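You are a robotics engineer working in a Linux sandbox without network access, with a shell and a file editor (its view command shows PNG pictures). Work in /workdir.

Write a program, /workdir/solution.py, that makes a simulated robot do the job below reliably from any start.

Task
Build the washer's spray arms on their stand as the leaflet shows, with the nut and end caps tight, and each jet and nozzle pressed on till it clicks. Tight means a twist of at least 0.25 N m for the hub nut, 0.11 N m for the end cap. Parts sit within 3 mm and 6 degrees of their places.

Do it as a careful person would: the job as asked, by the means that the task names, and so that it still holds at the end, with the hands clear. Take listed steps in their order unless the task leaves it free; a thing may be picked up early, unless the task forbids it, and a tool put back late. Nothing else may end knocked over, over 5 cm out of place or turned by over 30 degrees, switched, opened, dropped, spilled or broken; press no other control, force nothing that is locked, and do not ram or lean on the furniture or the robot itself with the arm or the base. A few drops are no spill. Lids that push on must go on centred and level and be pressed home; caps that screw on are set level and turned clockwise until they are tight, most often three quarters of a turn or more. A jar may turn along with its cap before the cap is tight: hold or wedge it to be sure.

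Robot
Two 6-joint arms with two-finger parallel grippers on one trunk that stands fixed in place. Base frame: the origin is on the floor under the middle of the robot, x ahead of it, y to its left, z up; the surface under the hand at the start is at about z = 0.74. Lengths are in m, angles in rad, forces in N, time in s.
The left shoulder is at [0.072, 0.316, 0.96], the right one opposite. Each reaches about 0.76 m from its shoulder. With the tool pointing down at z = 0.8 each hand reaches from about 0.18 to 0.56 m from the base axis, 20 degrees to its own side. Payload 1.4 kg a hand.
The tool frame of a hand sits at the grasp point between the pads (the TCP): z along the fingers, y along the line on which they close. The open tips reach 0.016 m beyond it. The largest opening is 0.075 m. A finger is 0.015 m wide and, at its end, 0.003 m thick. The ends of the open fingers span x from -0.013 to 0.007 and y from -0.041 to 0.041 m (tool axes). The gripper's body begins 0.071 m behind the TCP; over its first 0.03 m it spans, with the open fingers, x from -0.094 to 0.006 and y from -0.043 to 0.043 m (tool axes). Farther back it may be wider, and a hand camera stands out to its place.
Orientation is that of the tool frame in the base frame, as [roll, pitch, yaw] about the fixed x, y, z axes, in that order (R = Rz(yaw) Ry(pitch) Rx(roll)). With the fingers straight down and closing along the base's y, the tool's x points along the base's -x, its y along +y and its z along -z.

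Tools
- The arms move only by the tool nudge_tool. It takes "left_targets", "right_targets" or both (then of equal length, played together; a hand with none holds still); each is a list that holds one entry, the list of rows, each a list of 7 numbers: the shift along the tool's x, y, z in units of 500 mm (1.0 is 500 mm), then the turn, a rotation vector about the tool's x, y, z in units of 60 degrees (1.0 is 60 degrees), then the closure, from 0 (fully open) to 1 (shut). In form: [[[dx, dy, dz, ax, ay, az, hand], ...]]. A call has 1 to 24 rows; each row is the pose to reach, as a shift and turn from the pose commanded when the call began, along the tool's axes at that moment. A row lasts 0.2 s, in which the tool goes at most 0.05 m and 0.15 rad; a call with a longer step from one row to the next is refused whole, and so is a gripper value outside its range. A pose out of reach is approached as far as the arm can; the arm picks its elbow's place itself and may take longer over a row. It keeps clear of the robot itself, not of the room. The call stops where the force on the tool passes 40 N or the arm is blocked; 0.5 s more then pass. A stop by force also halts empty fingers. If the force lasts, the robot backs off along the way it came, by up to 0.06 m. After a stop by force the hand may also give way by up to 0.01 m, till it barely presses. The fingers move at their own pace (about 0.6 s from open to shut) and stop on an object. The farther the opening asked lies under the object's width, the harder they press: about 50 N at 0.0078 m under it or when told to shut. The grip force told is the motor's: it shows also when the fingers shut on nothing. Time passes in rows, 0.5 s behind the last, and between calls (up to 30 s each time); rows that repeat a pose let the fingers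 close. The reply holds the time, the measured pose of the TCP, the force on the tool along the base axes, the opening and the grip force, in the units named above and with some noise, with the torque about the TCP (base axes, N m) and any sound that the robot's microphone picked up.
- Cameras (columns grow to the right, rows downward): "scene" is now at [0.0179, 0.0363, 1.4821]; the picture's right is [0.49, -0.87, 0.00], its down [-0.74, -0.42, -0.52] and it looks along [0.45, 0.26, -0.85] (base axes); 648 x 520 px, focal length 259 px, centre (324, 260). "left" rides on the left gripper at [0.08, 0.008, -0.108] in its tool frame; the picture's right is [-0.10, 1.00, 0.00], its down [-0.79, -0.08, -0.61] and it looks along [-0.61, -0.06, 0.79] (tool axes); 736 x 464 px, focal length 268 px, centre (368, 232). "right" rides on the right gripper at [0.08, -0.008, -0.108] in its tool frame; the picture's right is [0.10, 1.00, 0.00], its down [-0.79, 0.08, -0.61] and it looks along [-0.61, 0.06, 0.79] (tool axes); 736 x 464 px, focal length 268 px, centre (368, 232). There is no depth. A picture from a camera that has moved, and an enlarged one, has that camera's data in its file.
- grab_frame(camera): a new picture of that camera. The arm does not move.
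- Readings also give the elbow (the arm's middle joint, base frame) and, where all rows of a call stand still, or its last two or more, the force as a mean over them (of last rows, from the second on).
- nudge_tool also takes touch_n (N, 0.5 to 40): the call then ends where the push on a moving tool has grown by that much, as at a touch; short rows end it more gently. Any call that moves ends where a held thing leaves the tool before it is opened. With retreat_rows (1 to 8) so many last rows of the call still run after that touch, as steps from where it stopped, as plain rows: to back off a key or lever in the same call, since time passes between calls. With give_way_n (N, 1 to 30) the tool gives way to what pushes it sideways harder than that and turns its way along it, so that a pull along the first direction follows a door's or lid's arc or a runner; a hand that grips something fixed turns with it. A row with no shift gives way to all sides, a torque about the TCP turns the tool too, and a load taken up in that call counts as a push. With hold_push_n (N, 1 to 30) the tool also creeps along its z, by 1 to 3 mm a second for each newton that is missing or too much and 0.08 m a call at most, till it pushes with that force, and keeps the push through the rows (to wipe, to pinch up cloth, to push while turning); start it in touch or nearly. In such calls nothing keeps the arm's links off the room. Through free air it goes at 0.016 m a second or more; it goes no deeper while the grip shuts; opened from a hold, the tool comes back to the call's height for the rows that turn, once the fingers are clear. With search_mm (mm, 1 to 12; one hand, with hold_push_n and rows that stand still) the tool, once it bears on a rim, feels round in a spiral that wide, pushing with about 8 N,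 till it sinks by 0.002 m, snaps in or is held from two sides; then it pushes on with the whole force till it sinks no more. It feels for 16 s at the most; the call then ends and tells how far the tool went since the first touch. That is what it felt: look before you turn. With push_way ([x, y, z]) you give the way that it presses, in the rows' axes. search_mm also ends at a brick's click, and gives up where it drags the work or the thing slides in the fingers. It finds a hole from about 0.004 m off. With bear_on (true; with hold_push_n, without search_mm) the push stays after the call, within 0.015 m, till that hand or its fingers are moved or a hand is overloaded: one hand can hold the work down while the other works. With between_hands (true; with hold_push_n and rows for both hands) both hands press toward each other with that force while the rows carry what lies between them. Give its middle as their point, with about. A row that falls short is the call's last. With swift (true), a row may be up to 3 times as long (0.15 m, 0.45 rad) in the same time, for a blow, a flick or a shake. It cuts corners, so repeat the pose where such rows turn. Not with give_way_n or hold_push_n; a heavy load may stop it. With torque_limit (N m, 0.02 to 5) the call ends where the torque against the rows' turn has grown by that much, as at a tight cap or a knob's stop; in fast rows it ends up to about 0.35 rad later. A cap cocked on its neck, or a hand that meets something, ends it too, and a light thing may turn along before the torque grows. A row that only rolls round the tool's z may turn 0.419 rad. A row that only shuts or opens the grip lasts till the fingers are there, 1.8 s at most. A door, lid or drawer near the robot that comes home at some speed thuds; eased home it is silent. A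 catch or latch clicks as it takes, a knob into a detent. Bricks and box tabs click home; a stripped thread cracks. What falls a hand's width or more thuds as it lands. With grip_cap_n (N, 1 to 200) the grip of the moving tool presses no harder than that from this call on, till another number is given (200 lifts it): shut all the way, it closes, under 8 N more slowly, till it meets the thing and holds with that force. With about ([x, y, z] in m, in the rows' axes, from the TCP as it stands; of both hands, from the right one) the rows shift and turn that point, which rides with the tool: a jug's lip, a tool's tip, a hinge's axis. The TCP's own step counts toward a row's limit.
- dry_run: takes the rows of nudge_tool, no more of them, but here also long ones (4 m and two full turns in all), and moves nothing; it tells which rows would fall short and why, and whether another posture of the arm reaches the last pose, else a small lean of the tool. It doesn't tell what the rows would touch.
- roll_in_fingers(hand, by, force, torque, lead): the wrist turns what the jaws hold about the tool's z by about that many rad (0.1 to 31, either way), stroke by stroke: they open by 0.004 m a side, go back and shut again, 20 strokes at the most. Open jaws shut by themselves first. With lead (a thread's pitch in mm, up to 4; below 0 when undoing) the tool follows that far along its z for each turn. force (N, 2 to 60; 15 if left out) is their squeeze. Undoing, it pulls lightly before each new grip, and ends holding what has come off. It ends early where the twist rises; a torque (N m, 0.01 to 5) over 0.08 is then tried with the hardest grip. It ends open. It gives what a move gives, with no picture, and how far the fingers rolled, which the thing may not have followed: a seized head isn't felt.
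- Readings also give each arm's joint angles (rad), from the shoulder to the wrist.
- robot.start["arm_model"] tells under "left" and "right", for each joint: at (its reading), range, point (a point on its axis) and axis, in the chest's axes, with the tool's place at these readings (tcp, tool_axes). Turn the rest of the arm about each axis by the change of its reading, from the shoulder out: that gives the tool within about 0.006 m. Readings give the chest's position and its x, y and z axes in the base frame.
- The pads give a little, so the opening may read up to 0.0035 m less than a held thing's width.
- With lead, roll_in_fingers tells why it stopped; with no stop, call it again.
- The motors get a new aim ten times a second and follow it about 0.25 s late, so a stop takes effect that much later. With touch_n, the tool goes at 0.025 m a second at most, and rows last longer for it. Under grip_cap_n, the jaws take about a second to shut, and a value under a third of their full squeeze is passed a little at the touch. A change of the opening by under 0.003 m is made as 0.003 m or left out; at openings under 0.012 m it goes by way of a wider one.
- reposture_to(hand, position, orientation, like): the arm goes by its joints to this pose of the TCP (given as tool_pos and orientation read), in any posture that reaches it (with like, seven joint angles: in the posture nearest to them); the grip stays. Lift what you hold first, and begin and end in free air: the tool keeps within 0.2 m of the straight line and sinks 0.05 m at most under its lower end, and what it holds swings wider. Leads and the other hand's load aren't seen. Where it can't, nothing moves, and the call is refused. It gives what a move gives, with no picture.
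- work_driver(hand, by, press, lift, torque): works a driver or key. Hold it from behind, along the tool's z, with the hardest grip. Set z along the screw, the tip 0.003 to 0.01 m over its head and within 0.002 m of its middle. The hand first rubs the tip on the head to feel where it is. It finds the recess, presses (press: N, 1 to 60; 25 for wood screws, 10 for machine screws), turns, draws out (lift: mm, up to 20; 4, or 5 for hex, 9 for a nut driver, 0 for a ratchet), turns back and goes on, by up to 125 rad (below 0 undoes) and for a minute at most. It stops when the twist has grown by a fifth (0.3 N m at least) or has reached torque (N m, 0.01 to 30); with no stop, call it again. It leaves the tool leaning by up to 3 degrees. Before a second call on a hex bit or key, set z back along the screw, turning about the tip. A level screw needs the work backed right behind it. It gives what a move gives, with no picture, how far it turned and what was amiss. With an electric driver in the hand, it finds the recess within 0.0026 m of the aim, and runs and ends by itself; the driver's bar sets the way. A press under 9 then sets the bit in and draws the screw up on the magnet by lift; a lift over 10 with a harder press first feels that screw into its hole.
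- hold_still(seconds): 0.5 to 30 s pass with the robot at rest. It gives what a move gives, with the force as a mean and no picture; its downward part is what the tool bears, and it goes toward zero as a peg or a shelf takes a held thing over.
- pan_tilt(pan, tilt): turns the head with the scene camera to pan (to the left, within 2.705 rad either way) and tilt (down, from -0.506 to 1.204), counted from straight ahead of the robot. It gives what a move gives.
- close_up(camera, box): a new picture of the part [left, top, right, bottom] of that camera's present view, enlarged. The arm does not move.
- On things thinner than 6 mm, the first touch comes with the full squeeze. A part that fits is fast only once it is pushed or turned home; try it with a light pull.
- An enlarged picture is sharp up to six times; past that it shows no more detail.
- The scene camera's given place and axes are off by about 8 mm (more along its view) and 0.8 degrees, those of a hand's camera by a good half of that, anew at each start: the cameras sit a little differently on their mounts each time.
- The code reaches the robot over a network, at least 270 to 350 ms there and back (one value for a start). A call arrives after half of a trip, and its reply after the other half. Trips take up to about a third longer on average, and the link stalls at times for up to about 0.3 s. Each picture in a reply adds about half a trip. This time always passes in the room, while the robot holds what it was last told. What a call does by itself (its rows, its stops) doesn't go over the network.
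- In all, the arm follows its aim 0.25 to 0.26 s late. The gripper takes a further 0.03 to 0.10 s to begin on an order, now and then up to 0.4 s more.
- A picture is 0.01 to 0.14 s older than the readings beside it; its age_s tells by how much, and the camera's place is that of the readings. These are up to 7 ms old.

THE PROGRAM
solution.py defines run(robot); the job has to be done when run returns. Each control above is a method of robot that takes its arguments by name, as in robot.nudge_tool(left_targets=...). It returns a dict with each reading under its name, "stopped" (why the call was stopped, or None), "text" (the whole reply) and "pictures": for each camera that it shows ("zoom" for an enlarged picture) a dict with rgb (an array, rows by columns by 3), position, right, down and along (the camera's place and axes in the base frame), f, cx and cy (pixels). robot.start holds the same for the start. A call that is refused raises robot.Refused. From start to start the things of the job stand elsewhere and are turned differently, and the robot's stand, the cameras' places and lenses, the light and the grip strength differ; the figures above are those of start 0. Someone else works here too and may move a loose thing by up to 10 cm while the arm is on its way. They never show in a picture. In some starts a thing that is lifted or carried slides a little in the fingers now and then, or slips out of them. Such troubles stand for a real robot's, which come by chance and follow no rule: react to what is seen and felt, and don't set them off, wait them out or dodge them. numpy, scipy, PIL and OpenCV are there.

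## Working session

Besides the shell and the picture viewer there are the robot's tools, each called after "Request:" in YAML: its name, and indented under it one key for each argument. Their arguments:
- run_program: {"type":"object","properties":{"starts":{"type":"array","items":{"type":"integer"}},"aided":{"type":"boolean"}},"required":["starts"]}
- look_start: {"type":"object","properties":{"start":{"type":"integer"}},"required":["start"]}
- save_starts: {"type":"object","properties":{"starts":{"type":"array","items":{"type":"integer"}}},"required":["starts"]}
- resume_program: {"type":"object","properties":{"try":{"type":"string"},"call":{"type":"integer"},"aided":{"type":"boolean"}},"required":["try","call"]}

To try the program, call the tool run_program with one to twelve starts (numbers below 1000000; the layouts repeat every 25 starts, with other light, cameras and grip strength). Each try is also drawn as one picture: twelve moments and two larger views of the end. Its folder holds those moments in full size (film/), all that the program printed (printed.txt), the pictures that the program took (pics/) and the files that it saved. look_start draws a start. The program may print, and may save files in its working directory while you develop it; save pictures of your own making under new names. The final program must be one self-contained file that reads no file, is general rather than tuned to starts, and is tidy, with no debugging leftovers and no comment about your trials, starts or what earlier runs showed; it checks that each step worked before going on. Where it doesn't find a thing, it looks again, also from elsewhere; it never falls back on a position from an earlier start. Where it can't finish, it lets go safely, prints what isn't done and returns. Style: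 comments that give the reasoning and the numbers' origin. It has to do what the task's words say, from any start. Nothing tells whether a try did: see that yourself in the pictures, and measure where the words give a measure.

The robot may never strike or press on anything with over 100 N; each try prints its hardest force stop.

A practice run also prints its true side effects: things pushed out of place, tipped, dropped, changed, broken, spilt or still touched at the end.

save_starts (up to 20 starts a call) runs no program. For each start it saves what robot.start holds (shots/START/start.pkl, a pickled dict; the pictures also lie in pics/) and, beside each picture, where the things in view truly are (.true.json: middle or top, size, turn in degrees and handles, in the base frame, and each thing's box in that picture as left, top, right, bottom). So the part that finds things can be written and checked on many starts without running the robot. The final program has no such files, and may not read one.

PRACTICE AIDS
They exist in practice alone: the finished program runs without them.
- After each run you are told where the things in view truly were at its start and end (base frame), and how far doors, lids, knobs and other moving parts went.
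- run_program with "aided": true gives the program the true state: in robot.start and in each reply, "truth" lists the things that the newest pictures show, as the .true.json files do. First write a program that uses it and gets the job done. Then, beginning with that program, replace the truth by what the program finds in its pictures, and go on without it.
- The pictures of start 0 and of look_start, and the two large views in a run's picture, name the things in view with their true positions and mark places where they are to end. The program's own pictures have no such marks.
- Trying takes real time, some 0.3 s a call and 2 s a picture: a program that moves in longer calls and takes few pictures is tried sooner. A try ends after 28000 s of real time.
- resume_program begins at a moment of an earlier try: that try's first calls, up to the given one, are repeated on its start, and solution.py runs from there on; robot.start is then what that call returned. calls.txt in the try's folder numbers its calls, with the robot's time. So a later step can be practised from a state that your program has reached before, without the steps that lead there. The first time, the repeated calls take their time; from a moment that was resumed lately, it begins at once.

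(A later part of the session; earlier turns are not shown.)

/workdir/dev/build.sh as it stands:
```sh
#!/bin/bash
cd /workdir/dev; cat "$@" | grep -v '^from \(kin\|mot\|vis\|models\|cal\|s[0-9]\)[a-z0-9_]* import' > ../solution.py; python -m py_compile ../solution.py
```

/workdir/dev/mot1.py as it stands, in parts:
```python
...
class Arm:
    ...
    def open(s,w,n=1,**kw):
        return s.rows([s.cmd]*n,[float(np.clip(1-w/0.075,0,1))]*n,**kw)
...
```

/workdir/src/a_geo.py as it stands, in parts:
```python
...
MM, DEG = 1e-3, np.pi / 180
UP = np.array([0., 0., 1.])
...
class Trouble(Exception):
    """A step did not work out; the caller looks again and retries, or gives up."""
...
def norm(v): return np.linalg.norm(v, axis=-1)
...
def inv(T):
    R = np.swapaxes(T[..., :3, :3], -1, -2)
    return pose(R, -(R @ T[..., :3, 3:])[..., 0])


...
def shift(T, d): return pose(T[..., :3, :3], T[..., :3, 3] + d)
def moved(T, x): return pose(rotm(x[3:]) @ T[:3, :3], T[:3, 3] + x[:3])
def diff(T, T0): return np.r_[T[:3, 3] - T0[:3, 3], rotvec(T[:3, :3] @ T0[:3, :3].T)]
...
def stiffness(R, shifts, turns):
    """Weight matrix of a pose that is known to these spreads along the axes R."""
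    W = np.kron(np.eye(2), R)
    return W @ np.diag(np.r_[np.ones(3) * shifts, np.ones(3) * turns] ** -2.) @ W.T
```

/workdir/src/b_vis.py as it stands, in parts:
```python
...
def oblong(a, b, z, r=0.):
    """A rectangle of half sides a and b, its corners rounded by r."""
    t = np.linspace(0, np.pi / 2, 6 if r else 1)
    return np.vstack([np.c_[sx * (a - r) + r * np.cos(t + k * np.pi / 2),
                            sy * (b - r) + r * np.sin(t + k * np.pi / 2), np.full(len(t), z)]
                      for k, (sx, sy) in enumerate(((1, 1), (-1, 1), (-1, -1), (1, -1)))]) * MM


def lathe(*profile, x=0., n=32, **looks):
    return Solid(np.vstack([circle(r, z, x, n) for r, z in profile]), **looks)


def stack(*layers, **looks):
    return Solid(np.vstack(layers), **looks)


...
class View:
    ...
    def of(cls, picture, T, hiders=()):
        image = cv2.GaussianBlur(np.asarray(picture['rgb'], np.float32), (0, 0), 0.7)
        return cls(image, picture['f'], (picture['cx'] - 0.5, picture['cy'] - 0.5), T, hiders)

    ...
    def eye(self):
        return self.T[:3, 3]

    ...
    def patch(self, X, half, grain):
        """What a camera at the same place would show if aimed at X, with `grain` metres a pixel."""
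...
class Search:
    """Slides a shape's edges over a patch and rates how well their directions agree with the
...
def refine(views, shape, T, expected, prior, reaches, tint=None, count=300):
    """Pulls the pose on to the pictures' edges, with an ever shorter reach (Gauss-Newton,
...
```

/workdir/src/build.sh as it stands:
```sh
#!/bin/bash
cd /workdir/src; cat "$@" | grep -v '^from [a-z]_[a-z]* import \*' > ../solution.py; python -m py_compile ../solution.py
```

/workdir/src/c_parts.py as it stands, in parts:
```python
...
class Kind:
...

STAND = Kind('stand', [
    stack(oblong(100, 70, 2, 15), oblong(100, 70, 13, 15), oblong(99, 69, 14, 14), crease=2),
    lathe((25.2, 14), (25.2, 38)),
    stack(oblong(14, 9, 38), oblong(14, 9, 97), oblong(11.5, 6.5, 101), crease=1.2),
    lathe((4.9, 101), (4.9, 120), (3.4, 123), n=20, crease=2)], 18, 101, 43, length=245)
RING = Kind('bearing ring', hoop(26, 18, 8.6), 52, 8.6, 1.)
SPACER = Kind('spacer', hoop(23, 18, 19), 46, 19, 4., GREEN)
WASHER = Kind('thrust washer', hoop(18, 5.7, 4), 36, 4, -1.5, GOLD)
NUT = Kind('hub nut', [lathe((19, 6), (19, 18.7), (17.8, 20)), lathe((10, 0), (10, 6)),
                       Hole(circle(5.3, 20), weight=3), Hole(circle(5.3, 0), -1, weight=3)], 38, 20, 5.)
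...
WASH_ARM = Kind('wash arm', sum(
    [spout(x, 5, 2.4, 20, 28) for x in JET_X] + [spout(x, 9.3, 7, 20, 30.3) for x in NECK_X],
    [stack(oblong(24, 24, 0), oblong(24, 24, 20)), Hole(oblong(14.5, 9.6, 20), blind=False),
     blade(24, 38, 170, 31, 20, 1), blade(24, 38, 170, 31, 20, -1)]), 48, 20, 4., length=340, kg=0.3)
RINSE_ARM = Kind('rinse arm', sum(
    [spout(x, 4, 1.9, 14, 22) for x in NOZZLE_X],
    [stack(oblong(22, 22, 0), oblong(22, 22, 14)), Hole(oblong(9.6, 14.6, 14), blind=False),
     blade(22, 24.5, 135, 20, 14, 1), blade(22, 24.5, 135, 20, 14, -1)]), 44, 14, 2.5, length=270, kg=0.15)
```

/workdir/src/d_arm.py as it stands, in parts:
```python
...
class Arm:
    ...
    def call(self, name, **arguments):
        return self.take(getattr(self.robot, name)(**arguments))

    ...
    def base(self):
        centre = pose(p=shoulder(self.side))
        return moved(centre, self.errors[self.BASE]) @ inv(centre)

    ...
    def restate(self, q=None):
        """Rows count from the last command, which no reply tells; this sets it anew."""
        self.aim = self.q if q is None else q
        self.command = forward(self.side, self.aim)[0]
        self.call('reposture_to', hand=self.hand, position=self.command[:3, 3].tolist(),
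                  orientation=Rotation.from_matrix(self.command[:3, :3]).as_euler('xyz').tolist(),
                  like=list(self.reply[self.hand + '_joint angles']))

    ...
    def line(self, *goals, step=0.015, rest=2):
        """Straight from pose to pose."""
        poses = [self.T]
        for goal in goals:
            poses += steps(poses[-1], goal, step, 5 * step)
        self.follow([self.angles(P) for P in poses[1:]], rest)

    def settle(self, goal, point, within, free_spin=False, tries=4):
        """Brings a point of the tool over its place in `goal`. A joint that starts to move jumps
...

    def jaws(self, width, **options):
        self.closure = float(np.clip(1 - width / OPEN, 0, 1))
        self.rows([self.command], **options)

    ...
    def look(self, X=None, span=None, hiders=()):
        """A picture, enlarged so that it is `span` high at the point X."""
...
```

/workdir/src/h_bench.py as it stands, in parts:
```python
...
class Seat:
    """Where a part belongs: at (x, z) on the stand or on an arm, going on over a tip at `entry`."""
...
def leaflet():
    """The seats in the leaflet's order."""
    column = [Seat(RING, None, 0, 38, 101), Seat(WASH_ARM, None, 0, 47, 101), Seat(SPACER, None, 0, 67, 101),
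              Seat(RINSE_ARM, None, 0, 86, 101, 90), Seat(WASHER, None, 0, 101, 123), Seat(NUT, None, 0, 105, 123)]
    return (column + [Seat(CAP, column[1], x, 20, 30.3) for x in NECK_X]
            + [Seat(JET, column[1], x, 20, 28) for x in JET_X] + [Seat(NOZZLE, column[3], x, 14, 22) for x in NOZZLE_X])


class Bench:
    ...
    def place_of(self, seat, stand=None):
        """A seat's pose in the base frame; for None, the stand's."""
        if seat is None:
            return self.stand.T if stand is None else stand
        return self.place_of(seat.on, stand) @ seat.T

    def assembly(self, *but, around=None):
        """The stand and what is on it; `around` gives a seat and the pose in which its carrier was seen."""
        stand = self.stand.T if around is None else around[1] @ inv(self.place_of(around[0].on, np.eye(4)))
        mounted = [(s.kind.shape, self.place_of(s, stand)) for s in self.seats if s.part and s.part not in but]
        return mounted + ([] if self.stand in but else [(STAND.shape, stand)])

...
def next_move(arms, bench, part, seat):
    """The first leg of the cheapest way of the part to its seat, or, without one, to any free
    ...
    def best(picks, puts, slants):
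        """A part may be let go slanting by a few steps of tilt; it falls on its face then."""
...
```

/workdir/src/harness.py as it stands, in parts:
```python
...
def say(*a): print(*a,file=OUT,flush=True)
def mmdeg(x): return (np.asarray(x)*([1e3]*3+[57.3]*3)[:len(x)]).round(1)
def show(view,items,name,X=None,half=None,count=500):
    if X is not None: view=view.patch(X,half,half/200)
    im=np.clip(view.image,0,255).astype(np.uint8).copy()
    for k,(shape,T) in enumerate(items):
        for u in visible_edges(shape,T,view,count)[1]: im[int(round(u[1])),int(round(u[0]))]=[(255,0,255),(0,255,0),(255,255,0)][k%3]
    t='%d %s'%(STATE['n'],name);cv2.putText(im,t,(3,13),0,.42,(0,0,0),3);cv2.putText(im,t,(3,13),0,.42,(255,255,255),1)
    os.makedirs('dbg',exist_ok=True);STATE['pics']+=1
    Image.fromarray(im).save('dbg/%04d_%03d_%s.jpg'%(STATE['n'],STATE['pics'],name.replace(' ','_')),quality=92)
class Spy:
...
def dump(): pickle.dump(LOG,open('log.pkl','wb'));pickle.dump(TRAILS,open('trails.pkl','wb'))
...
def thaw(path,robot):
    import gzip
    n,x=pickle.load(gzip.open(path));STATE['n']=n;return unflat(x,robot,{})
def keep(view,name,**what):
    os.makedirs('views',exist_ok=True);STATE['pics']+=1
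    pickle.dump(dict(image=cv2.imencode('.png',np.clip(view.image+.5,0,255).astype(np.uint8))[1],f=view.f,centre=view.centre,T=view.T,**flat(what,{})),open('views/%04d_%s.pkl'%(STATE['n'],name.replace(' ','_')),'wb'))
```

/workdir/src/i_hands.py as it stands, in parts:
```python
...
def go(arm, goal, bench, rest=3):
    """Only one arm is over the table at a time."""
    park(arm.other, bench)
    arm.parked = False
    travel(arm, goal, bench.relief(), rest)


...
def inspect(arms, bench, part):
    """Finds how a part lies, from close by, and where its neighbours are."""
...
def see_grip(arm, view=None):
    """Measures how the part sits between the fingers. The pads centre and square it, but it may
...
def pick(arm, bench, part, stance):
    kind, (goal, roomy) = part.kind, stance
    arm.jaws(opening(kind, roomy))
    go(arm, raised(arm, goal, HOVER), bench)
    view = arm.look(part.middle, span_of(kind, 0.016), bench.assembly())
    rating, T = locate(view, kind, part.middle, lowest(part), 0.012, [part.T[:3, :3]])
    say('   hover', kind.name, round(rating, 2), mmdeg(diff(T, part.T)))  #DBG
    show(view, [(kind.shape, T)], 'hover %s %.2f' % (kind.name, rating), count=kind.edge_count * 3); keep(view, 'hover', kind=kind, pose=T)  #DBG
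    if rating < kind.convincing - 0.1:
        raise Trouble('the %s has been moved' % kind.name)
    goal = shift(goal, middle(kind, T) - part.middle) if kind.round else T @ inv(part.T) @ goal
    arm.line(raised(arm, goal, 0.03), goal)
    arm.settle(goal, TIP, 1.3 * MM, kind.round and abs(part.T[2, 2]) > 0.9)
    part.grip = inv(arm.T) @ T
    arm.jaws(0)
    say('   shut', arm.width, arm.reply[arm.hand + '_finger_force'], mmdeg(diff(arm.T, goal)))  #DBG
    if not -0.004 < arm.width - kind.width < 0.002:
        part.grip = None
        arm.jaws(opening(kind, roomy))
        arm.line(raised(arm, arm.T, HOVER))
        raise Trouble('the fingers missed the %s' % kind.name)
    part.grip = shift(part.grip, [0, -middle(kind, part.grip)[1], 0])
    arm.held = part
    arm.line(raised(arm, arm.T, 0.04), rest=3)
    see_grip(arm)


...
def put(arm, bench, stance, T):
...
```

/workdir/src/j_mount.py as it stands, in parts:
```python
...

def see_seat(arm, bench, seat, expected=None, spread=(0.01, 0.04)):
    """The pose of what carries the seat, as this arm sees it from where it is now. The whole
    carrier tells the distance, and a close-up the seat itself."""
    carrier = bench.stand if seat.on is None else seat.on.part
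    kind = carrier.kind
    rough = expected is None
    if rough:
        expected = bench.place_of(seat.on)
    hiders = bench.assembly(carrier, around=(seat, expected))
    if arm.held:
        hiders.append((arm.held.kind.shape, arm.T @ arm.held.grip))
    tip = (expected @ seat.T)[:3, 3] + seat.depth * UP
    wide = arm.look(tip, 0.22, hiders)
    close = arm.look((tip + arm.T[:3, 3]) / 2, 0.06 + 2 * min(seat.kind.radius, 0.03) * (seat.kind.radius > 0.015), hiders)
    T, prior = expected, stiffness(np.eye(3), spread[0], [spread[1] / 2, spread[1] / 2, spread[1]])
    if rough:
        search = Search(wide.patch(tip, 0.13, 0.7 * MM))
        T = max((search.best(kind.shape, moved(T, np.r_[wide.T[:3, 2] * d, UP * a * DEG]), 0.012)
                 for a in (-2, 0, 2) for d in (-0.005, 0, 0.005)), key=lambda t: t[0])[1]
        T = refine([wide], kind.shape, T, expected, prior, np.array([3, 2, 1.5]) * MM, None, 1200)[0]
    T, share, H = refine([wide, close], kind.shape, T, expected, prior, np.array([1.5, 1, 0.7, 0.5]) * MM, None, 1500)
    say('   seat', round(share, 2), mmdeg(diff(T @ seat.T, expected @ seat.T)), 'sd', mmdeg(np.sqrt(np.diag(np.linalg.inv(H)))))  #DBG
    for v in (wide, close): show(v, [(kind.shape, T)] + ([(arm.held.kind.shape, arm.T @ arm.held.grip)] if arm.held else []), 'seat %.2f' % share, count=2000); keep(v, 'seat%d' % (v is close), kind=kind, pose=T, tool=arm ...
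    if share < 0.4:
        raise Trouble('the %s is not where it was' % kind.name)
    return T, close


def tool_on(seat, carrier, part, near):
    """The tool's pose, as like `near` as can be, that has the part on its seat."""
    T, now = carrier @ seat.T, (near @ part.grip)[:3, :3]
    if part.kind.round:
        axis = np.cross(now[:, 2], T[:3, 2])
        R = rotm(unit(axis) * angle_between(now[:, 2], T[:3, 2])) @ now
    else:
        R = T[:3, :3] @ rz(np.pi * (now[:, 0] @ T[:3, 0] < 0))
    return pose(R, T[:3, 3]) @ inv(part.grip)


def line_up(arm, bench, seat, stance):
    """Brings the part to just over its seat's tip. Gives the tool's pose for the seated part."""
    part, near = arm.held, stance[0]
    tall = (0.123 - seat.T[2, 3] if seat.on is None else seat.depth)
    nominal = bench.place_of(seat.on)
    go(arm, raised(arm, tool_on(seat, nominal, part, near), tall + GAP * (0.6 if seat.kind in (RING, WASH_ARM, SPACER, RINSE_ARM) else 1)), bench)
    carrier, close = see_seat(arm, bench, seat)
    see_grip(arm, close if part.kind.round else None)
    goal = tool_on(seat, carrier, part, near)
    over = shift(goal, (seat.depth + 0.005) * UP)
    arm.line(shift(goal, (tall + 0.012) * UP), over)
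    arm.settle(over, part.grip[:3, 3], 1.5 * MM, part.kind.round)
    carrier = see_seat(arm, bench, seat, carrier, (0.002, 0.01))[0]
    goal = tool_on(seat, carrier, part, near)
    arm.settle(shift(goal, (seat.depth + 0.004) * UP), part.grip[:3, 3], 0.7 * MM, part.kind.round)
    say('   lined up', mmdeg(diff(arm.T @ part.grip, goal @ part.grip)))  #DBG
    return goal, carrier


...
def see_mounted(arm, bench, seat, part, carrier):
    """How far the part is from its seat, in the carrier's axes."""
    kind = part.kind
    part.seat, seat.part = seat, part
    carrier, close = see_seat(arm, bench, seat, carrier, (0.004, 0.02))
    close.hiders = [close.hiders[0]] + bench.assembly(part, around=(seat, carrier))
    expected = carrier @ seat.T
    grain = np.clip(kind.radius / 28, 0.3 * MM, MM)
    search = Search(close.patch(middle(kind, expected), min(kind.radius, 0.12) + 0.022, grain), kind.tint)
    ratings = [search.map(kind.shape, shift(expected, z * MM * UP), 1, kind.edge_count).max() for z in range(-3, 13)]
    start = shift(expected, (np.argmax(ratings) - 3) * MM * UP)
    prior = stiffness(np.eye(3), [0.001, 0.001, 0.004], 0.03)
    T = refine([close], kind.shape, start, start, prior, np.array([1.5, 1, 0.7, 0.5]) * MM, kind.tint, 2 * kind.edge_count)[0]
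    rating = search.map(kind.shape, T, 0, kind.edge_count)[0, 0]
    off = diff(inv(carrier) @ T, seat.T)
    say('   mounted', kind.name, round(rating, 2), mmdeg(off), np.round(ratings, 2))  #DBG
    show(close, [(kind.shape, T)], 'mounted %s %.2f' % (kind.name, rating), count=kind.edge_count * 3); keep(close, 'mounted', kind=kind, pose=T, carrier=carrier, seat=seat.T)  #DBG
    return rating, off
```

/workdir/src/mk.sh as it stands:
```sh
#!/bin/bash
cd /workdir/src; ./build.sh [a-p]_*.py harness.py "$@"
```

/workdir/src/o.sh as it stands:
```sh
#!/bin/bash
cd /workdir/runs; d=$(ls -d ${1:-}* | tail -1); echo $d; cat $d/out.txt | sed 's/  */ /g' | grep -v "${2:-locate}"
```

View /workdir/pics/a.png

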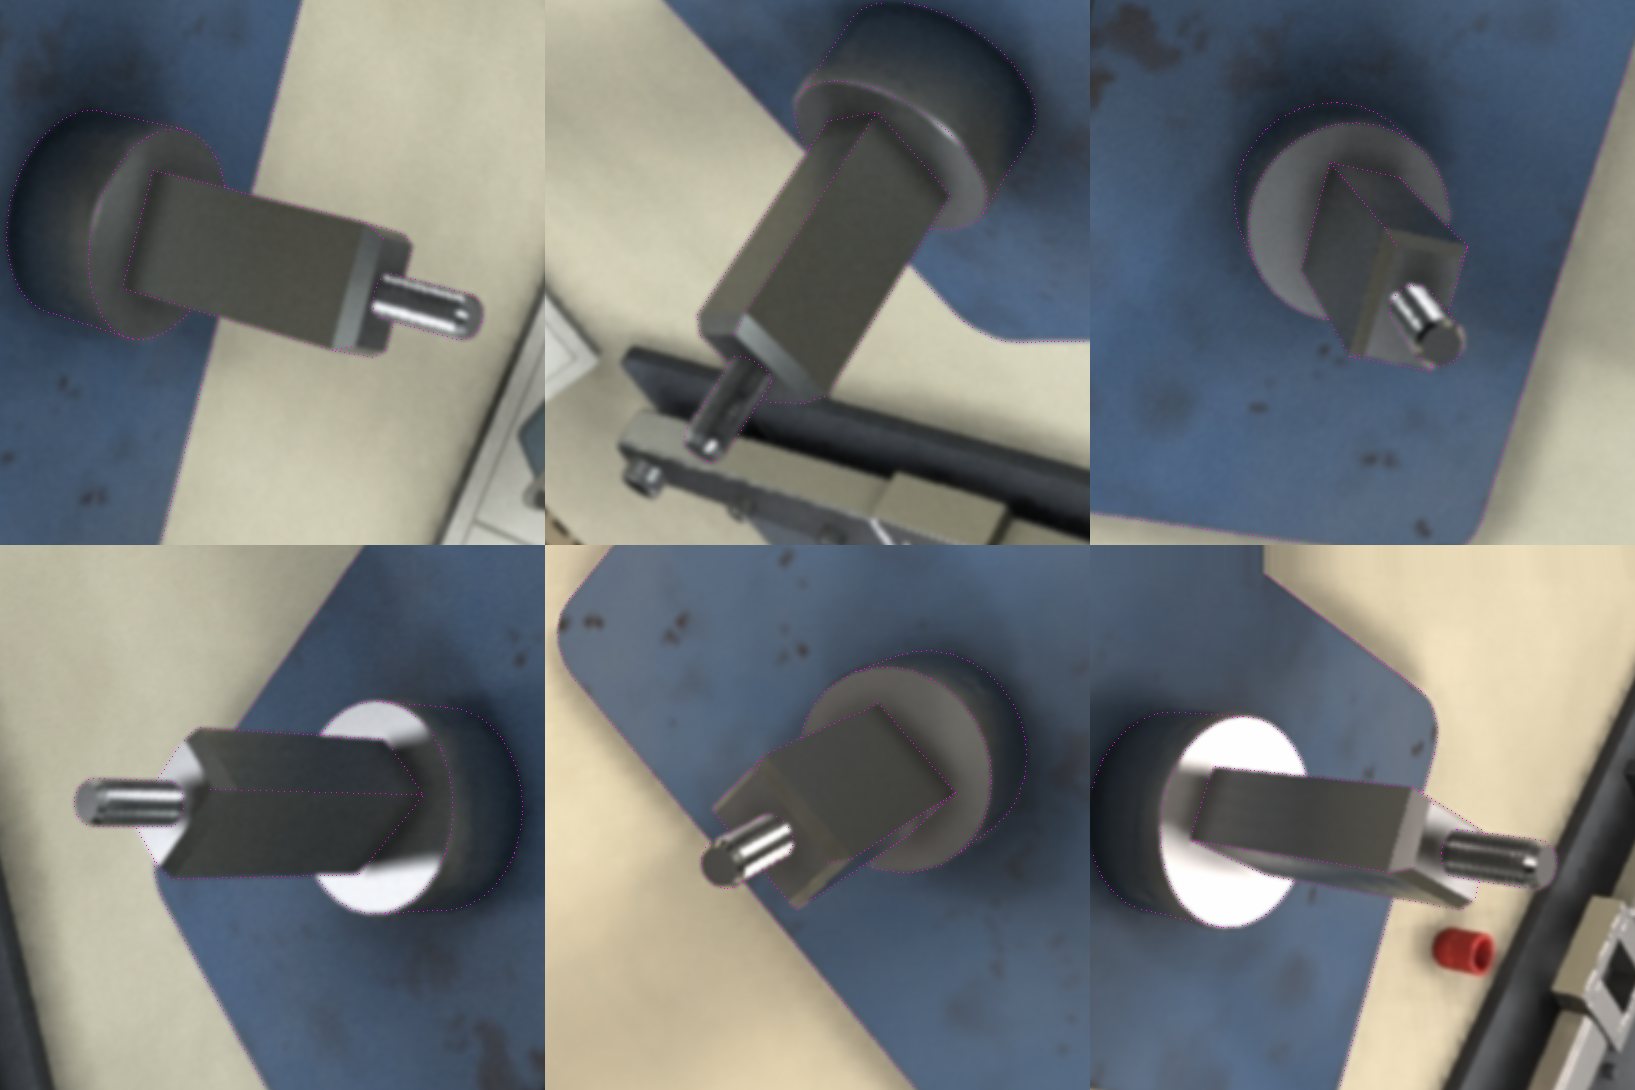

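```bash
cd /workdir/src && python - <<'E'
s=open('c_parts.py').read()
i=s.index("STAND = Kind");j=s.index("RING = Kind")
s=s[:i]+"""STAND = Kind('stand', [
    stack(oblong(100, 70, 3.5, 15), oblong(100, 70, 13.2, 15), oblong(99, 69, 14.2, 14), crease=2),
    lathe((25.2, 14.2), (25.2, 39.4)),
    stack(oblong(14, 9, 40), oblong(14, 9, 97.3), oblong(11.6, 6.6, 101.4), crease=1.2),
    lathe((4.9, 101.4), (4.9, 121), (3.6, 123), n=20, crease=2)], 18, 101, 44, length=245)
"""+s[j:]
open('c_parts.py','w').write(s)
s=open('h_bench.py').read()
i=s.index("    column = [");j=s.index("    return (column")
s=s[:i]+"""    column = [Seat(RING, None, 0, 40, 101), Seat(WASH_ARM, None, 0, 49, 101), Seat(SPACER, None, 0, 69, 101),
              Seat(RINSE_ARM, None, 0, 88, 101, 90), Seat(WASHER, None, 0, 102, 123), Seat(NUT, None, 0, 106, 123)]
"""+s[j:]
open('h_bench.py','w').write(s)
s=open('j_mount.py').read()
i=s.index("def see_seat");j=s.index("def tool_on")
s=s[:i]+'''def see_seat(arm, bench, seat, before=None):
    """The pose of what carries the seat (the stand or an arm), as this arm sees it from where it
    is now. The longest thing in view tells the distance, and a close-up the seat itself."""
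    guide = seat.on or next((s for s in bench.seats[3::-2] if s.part and s.part is not seat.part), None)
    carried = inv(bench.place_of(guide)) @ bench.place_of(seat.on)
    carrier = bench.place_of(seat.on) if before is None else before
    held = [(arm.held.kind.shape, arm.T @ arm.held.grip)] if arm.held else []
    tip = (carrier @ seat.T)[:3, 3] + seat.depth * UP
    wide = arm.look(tip, 0.22)
    close = arm.look((tip + arm.T[:3, 3]) / 2, 0.05 + 2 * min(seat.kind.radius, 0.03))
    fingers = wide.hiders

    def fit(of, shape, T, prior, views, reaches):
        for view in views:
            view.hiders = fingers + held + bench.assembly(bench.stand if of is None else of.part, around=(seat, carrier))
        return refine(views, shape, T, T, prior, np.array(reaches) * MM, None, 1200)

    T, shape = carrier @ inv(carried), (guide.kind if guide else STAND).shape
    if before is None:
        wide.hiders = fingers + held + bench.assembly(guide.part if guide else bench.stand)
        search = Search(wide.patch(tip, 0.15, 0.8 * MM))
        T = max((search.best(shape, moved(T, np.r_[wide.T[:3, 2] * d, UP * a * DEG]), 0.012)
                 for a in (-3, -1.5, 0, 1.5, 3) for d in (-0.005, 0, 0.005)), key=lambda t: t[0])[1]
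    loose = stiffness(np.eye(3), 0.004, [0.012, 0.012, 0.03])
    T = fit(guide, shape, T, loose, [wide], (3, 2, 1.5))[0]
    first, carrier = carrier, T @ carried
    T, share, H = fit(guide, shape, T, loose, [wide, close], (1.5, 1, 0.7, 0.5))
    carrier = T @ carried
    say('   guide', round(share, 2), mmdeg(diff(carrier @ seat.T, first @ seat.T)), 'sd', mmdeg(np.sqrt(np.diag(np.linalg.inv(H)))))  #DBG
    if share < 0.4:
        raise Trouble('the stand is not where it was')
    if guide and seat.on is None:
        # An arm has half a millimetre and two degrees of play on the post.
        before = carrier  #DBG
        carrier, share, H = fit(None, STAND.shape, carrier, stiffness(np.eye(3), 0.0004, [0.001, 0.001, 0.03]), [wide, close], (3, 2, 1.2, 0.7))
        say('   post', round(share, 2), mmdeg(diff(carrier @ seat.T, before @ seat.T)))  #DBG
    for v in (wide, close): show(v, [(shape, T), ((seat.on.kind if seat.on else STAND).shape, carrier)] + held, 'seat %.2f' % share, count=2000); keep(v, 'seat%d' % (v is close), kind=seat.kind, pose=carrier, tool=arm.T, width=arm.width, seat=seat.T, held=arm.held and arm.held.kind, grip=arm.held and arm.held.grip)  #DBG
    close.hiders = fingers
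    return carrier, close


'''+s[j:]
s=s.replace("see_seat(arm, bench, seat, carrier, (0.002, 0.01))","see_seat(arm, bench, seat, carrier)").replace("see_seat(arm, bench, seat, carrier, (0.004, 0.02))","see_seat(arm, bench, seat, carrier)")
s=s.replace("    see_grip(arm, close if part.kind.round else None)\n","    see_grip(arm)\n")
open('j_mount.py','w').write(s)
s=open('d_arm.py').read()
s=s.replace("""    def jaws(self""",'''    def push(self, newtons, rows=2, **options):
        """Presses straight down with this force, then lets the force go."""
        way = (self.command[:3, :3].T @ self.base[:3, :3].T @ -UP).tolist()
        reply = self.call('nudge_tool', **{self.hand + '_targets': [[[0.] * 6 + [self.closure]] * rows]},
                          hold_push_n=newtons, push_way=way, **options)
        pressed = self.T
        self.restate()
        return reply, pressed

    def jaws(self''')
open('d_arm.py','w').write(s)
E
cat > y_e9.py <<'E'
from j_mount import *
class Job: pass
def fetch(job,seat):
    b=job.bench
    part=min(b.loose(seat.kind),key=lambda p:norm(p.middle-b.place_of(seat)[:3,3]))
    while 1:
        inspect(job.arms,b,part)
        arm,take,give,T=next_move(job.arms,b,part,seat)
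        pick(arm,b,part,take)
        if T is None: return arm,part,give
        put(arm,b,give,T)
def renew(b):
    for s,n in zip(b.seats,leaflet()): s.T,s.depth=n.T,n.depth
def run(robot):
    robot=Spy(robot)
    try:
        job=thaw('/workdir/runs/012_start1/ck/0184.pkl',robot);b=job.bench;renew(b)
        seat=b.seats[4]
        arm,part,give=fetch(job,seat)
        goal,carrier=line_up(arm,b,seat,give)
        at=lambda T=None:mmdeg(diff((arm.T if T is None else T)@part.grip,shift(goal,seat.depth*UP)@part.grip))
        for dx,dy in((0,0),(2,0),(0,2),(-3,0),(0,-3),(2.5,2.5)):
            over=shift(goal,np.array([dx,dy,0])*MM+(seat.depth+.004)*UP)
            if dx or dy:
                arm.line(shift(arm.T,(over[2,3]+.008-arm.T[2,3])*UP),shift(over,.008*UP),over);arm.settle(over,part.grip[:3,3],.7*MM,True)
            say('TRY',dx,dy,at())
            arm.line(shift(arm.T,-.006*UP));say(' down',at())
            r,P=arm.push(6,search_mm=4);say(' searched',at(P),at(),r[arm.hand+'_force'])
            arm.line(shift(arm.T,-.003*UP));say(' more',at());see_grip(arm)
    except Exception: say(traceback.format_exc());print(traceback.format_exc())
    finally: dump()
E
./mk.sh x_truth.py y_e9.py
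```

```text
(no output)
```

Request:
resume_program:
  try: "012_start1"
  call: 184
  aided: true

```text
start 1: the program ran to its end; ended at 543 s after 68 calls; force stops 0; side effects: wa washer is still touched; picture: runs/013_start1/film.png
truly, at the start (base frame, m): arm stand middle [0.458, 0.048, 0.802], turned 108.0 degrees; bearing ring middle [0.542, 0.449, 0.752], turned -14.0 degrees; wash arm middle [0.545, 0.29, 0.772], turned 0.0 degrees; arm spacer middle [0.718, -0.311, 0.757], turned 24.0 degrees; rinse arm middle [0.545, -0.17, 0.768], turned 0.0 degrees; thrust washer middle [0.505, -0.3, 0.76], turned -90.0 degrees; hub nut middle [0.38, -0.277, 0.758], turned 39.0 degrees; end cap middle [0.41, 0.42, 0.757], turned -90.0 degrees; end cap middle [0.46, 0.4, 0.757], turned -141.0 degrees; wash jet middle [0.333, 0.431, 0.749], turned 56.0 degrees; wash jet middle [0.47, 0.355, 0.757], turned -90.0 degrees; wash jet middle [0.674, 0.444, 0.757], turned -60.0 degrees; rinse nozzle middle [0.458, -0.324, 0.757], turned -103.0 degrees; rinse nozzle middle [0.507, -0.097, 0.749], turned 66.0 degrees; rinse nozzle middle [0.51, -0.238, 0.757], turned -84.0 degrees; rinse nozzle middle [0.673, -0.251, 0.757], turned -102.0 degrees
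truly, at the end (base frame, m): arm stand middle [0.364, 0.059, 0.802], turned 108.0 degrees; bearing ring middle [0.365, 0.061, 0.784], turned -75.0 degrees; wash arm middle [0.365, 0.06, 0.804], turned -72.0 degrees; arm spacer middle [0.364, 0.059, 0.818], turned 98.0 degrees; rinse arm middle [0.365, 0.059, 0.839], turned 18.0 degrees; thrust washer middle [0.37, 0.065, 0.865], turned -41.0 degrees; hub nut middle [0.38, -0.277, 0.758], turned 39.0 degrees; end cap middle [0.41, 0.42, 0.757], turned -90.0 degrees; end cap middle [0.46, 0.4, 0.757], turned -141.0 degrees; wash jet middle [0.333, 0.431, 0.749], turned 56.0 degrees; wash jet middle [0.47, 0.355, 0.757], turned -90.0 degrees; wash jet middle [0.53, 0.355, 0.757], turned -90.0 degrees; wash jet middle [0.674, 0.444, 0.757], turned -60.0 degrees; spray arm jet board middle [0.545, 0.365, 0.748], turned -90.0 degrees; spray arm nozzle board middle [0.545, -0.245, 0.752], turned -90.0 degrees
```

```bash
cd /workdir/src; ./o.sh 0 'locate\|settle'
```

```text
013_start1
 inspect thrust washer 0.97 [-0.7 -0.4 0.9] [-0.0062 0.0082 0.9999] ground 0.7588
 plan thrust washer 3.8 right tilts [15, 15] roomy 1 1 to None
 hover thrust washer 0.96 [ 0.1 -1.1 -0.3 -0.2 0.3 0. ]
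 shut 0.0343 52.0 [ 0.9 0.4 -0.4 -0.1 -0.3 0.4]
 grip thrust washer 0.86 0.85 change [ 0.4 -0.2 -1. -0.1 0.8 0.1] middle [ 1.3 -0.2 13.1] sd [0.3 0.1 0.3 0.2 0.2 1. ] width 0.0343
 guide 0.81 [ 3.6 -1.4 -2.4 0.6 -0.7 -0.2] sd [0.2 0.1 0.3 0.2 0.2 0.1]
 post 0.67 [-0.7 0.6 -0.1 0. 0. -0.3]
 grip thrust washer 0.92 0.84 change [-0. -0.1 0.3 -0.4 0.1 0.1] middle [ 1.3 -0.3 13.4] sd [0.2 0.2 0.3 0.2 0.2 1. ] width 0.0343
 guide 0.72 [-0.4 0.5 0.3 -0.5 -0.1 0.2] sd [0.2 0.1 0.2 0.2 0.2 0.1]
 post 0.63 [-0.6 0.1 -0.1 -0. -0. -0.2]
 lined up [ 0.5 -0.3 23. 1.1 0.7 -7.2]
TRY 0 0 [ 0.5 -0.3 2. 1.1 0.7 -7.2]
 down [ 0.5 0.1 0.6 1.1 0.6 -7.7]
 [205 nudge_tool 397s] {'hold_push_n': 6, 'push_way': [0.2248773113675215, 0.042783463151216616, 0.9734473638121885], 'search_mm': 4} ['the right tool went since the first touch: [-0.0002, -0.0005, -0.0176]', 'stopped in row 2 (right hand): it sank and bears again, or is held from two sides; the commanded pose is now the measured one']
 searched [ -0. -0.3 -16.1 1.1 0.7 -7.7] [ -0.1 -0.1 -16. 1.1 0.6 -7.7] [-0.2, -0.1, 2.2]
 more [ -0.2 0.1 -16.6 1.1 0.7 -7.6]
 grip thrust washer 0.69 0.63 change [ 1.3 -0.2 -0.8 0.3 0.5 -0.2] middle [ 2.6 -0.4 12.6] sd [0.2 0.2 0.3 0.3 0.3 1.2] width 0.0343
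TRY 2 0 [ 1.3 -0.2 2.1 0.2 0.7 -2.2]
 down [ 1. -0.1 1.4 0.1 0.7 -2.1]
 [213 nudge_tool 424s] {'hold_push_n': 6, 'push_way': [0.2064250037013719, 0.00447831708201439, 0.9784521769217958], 'search_mm': 4} ['the right tool went since the first touch: [0.0003, 0.0, -0.0002]']
 searched [ 3.2 -0.7 0.6 6.6 -4.2 -2.3] [ 3.6 0.9 1.6 7. -4.3 -2.2] [4.2, 8.1, 8.5]
 more [ 3.5 1.2 1.2 7. -4.3 -2.2]
 grip thrust washer 0.82 0.84 change [-1. 0.2 0.8 -1.3 5.7 0.4] middle [ 1.4 -0.2 13.4] sd [0.2 0.3 0.2 0.2 0.2 1.1] width 0.0343
TRY 0 2 [ 0.3 4.4 1.2 -0. -0.3 14.4]
 down [ 0. 4.5 0.2 -0.1 -0.2 14.4]
 [223 nudge_tool 454s] {'hold_push_n': 6, 'push_way': [0.21096343876208964, 0.00012081984945034708, 0.977493945202853], 'search_mm': 4} ['the right tool went since the first touch: [-0.0014, -0.0033, -0.0002]']
 searched [ 0.6 0.5 0.1 5.1 -5.8 16.2] [ 1. 2.1 1.2 5.5 -6. 16.2] [-5.2, -5.1, 5.1]
 more [ 0.9 2.3 0.9 5.6 -6. 16.3]
 grip thrust washer 0.9 0.96 change [-0.6 0.2 1.2 -0.1 3.5 -0.1] middle [ 0.6 -0.1 14.7] sd [0.2 0.3 0.2 0.2 0.1 1.1] width 0.0343
TRY -3 0 [-2.9 0.8 -0. 0.1 0.4 2.8]
 down [-2.5 1.4 -3.5 0.4 0.2 2.8]
 [230 nudge_tool 482s] {'hold_push_n': 6, 'push_way': [0.21952188645839504, 0.0038000860036310957, 0.9756001746166884], 'search_mm': 4} ['the right tool went since the first touch: [0.0004, 0.0001, -0.0002]']
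 searched [ -2.1 1.4 -16.7 0.1 0.3 3.9] [ -1.7 1.2 -16.4 0.1 0.3 3.8] [4.5, 3.6, 9.8]
 more [ -1.9 1.4 -16.5 0.1 0.3 3.8]
 grip thrust washer 0.68 0.68 change [ 1.5 -0.4 -2.3 0.3 0.6 -0.2] middle [ 2.1 -0.4 12.4] sd [0.2 0.2 0.3 0.2 0.2 1.1] width 0.0343
TRY 0 -3 [-0.6 -4. 3. -0.3 -0.6 10.2]
 down [ 0.8 -2.2 1.2 0.1 -0.9 10.2]
 [239 nudge_tool 510s] {'hold_push_n': 6, 'push_way': [0.20974630005403205, 0.01609065539788226, 0.9776234348779234], 'search_mm': 4} ['the right tool went since the first touch: [0.0006, 0.0006, -0.0009]']
 searched [ 2.4 -2.5 0.2 5.9 -6.3 10.7] [ 2.9 -0.3 0.7 6.4 -6.5 10.8] [4.7, 5.5, 8.3]
 more [ 3.1 -0.2 0.5 6.4 -6.5 10.8]
 grip thrust washer 0.81 0.94 change [-1.7 0.2 1.7 -0.3 -1.6 0.2] middle [ 0.5 -0.3 14. ] sd [0.2 0.3 0.2 0.2 0.2 1.1] width 0.0343
TRY 2.5 2.5 [ 2. 2.8 1.1 -0.1 -0.3 11.1]
 down [ 1.4 3.6 -0.1 0. -0.3 11.3]
 [249 nudge_tool 540s] {'hold_push_n': 6, 'push_way': [0.21273259861497668, 0.011514175020736532, 0.9770426117934212], 'search_mm': 4} ['the right tool went since the first touch: [0.0007, 0.0011, 0.0001]']
 searched [ 4.7 3.3 0. 5.8 -5.6 13.4] [ 5. 5. 1.2 6.2 -5.8 13.5] [4.4, 8.9, 8.9]
 more [ 5. 5.2 0.8 6.3 -5.8 13.5]
 grip thrust washer 0.86 0.95 change [ 0.1 0.2 0.4 -0.1 0.5 0.1] middle [ 0.6 -0.1 14.4] sd [0.2 0.3 0.2 0.2 0.1 1.1] width 0.0343
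```

```bash
cd /workdir; ls; ls src runs; wc -l src/*.py; cat src/mk.sh src/o.sh
```

```text
__pycache__
dev
pics
runs
shots
solution.py
src
start0
runs:
002_start0
003_start0
004_start0
005_start1
005_start8
006_start1
007_start1
008_start1
009_start1
010_start1
011_start1
012_start1
013_start1

src:
a_geo.py
b_vis.py
build.sh
c_parts.py
d_arm.py
dbg.py
e_plan.py
f_cal.py
fake.py
g_find.py
h_bench.py
harness.py
i_hands.py
j_mount.py
lay.py
m.py
mk.sh
o.sh
shp.py
t1.py
t2.py
t3.py
t4.py
t5.py
t6.py
t7.py
t8.py
w.txt
w1.txt
w2.txt
x_truth.py
y_e7.py
y_e8.py
y_e9.py
   80 src/a_geo.py
  267 src/b_vis.py
   74 src/c_parts.py
  306 src/d_arm.py
   19 src/dbg.py
  187 src/e_plan.py
   78 src/f_cal.py
   13 src/fake.py
   48 src/g_find.py
  199 src/h_bench.py
   60 src/harness.py
  151 src/i_hands.py
  103 src/j_mount.py
   15 src/lay.py
    7 src/m.py
   43 src/shp.py
   14 src/t1.py
    9 src/t2.py
   14 src/t3.py
   11 src/t4.py
   17 src/t5.py
    5 src/t6.py
   17 src/t7.py
   19 src/t8.py
   21 src/x_truth.py
   45 src/y_e7.py
   31 src/y_e8.py
   31 src/y_e9.py
 1884 total
#!/bin/bash
cd /workdir/src; ./build.sh [a-p]_*.py harness.py "$@"
#!/bin/bash
cd /workdir/runs; d=$(ls -d ${1:-}* | tail -1); echo $d; cat $d/out.txt | sed 's/  */ /g' | grep -v "${2:-locate}"
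```

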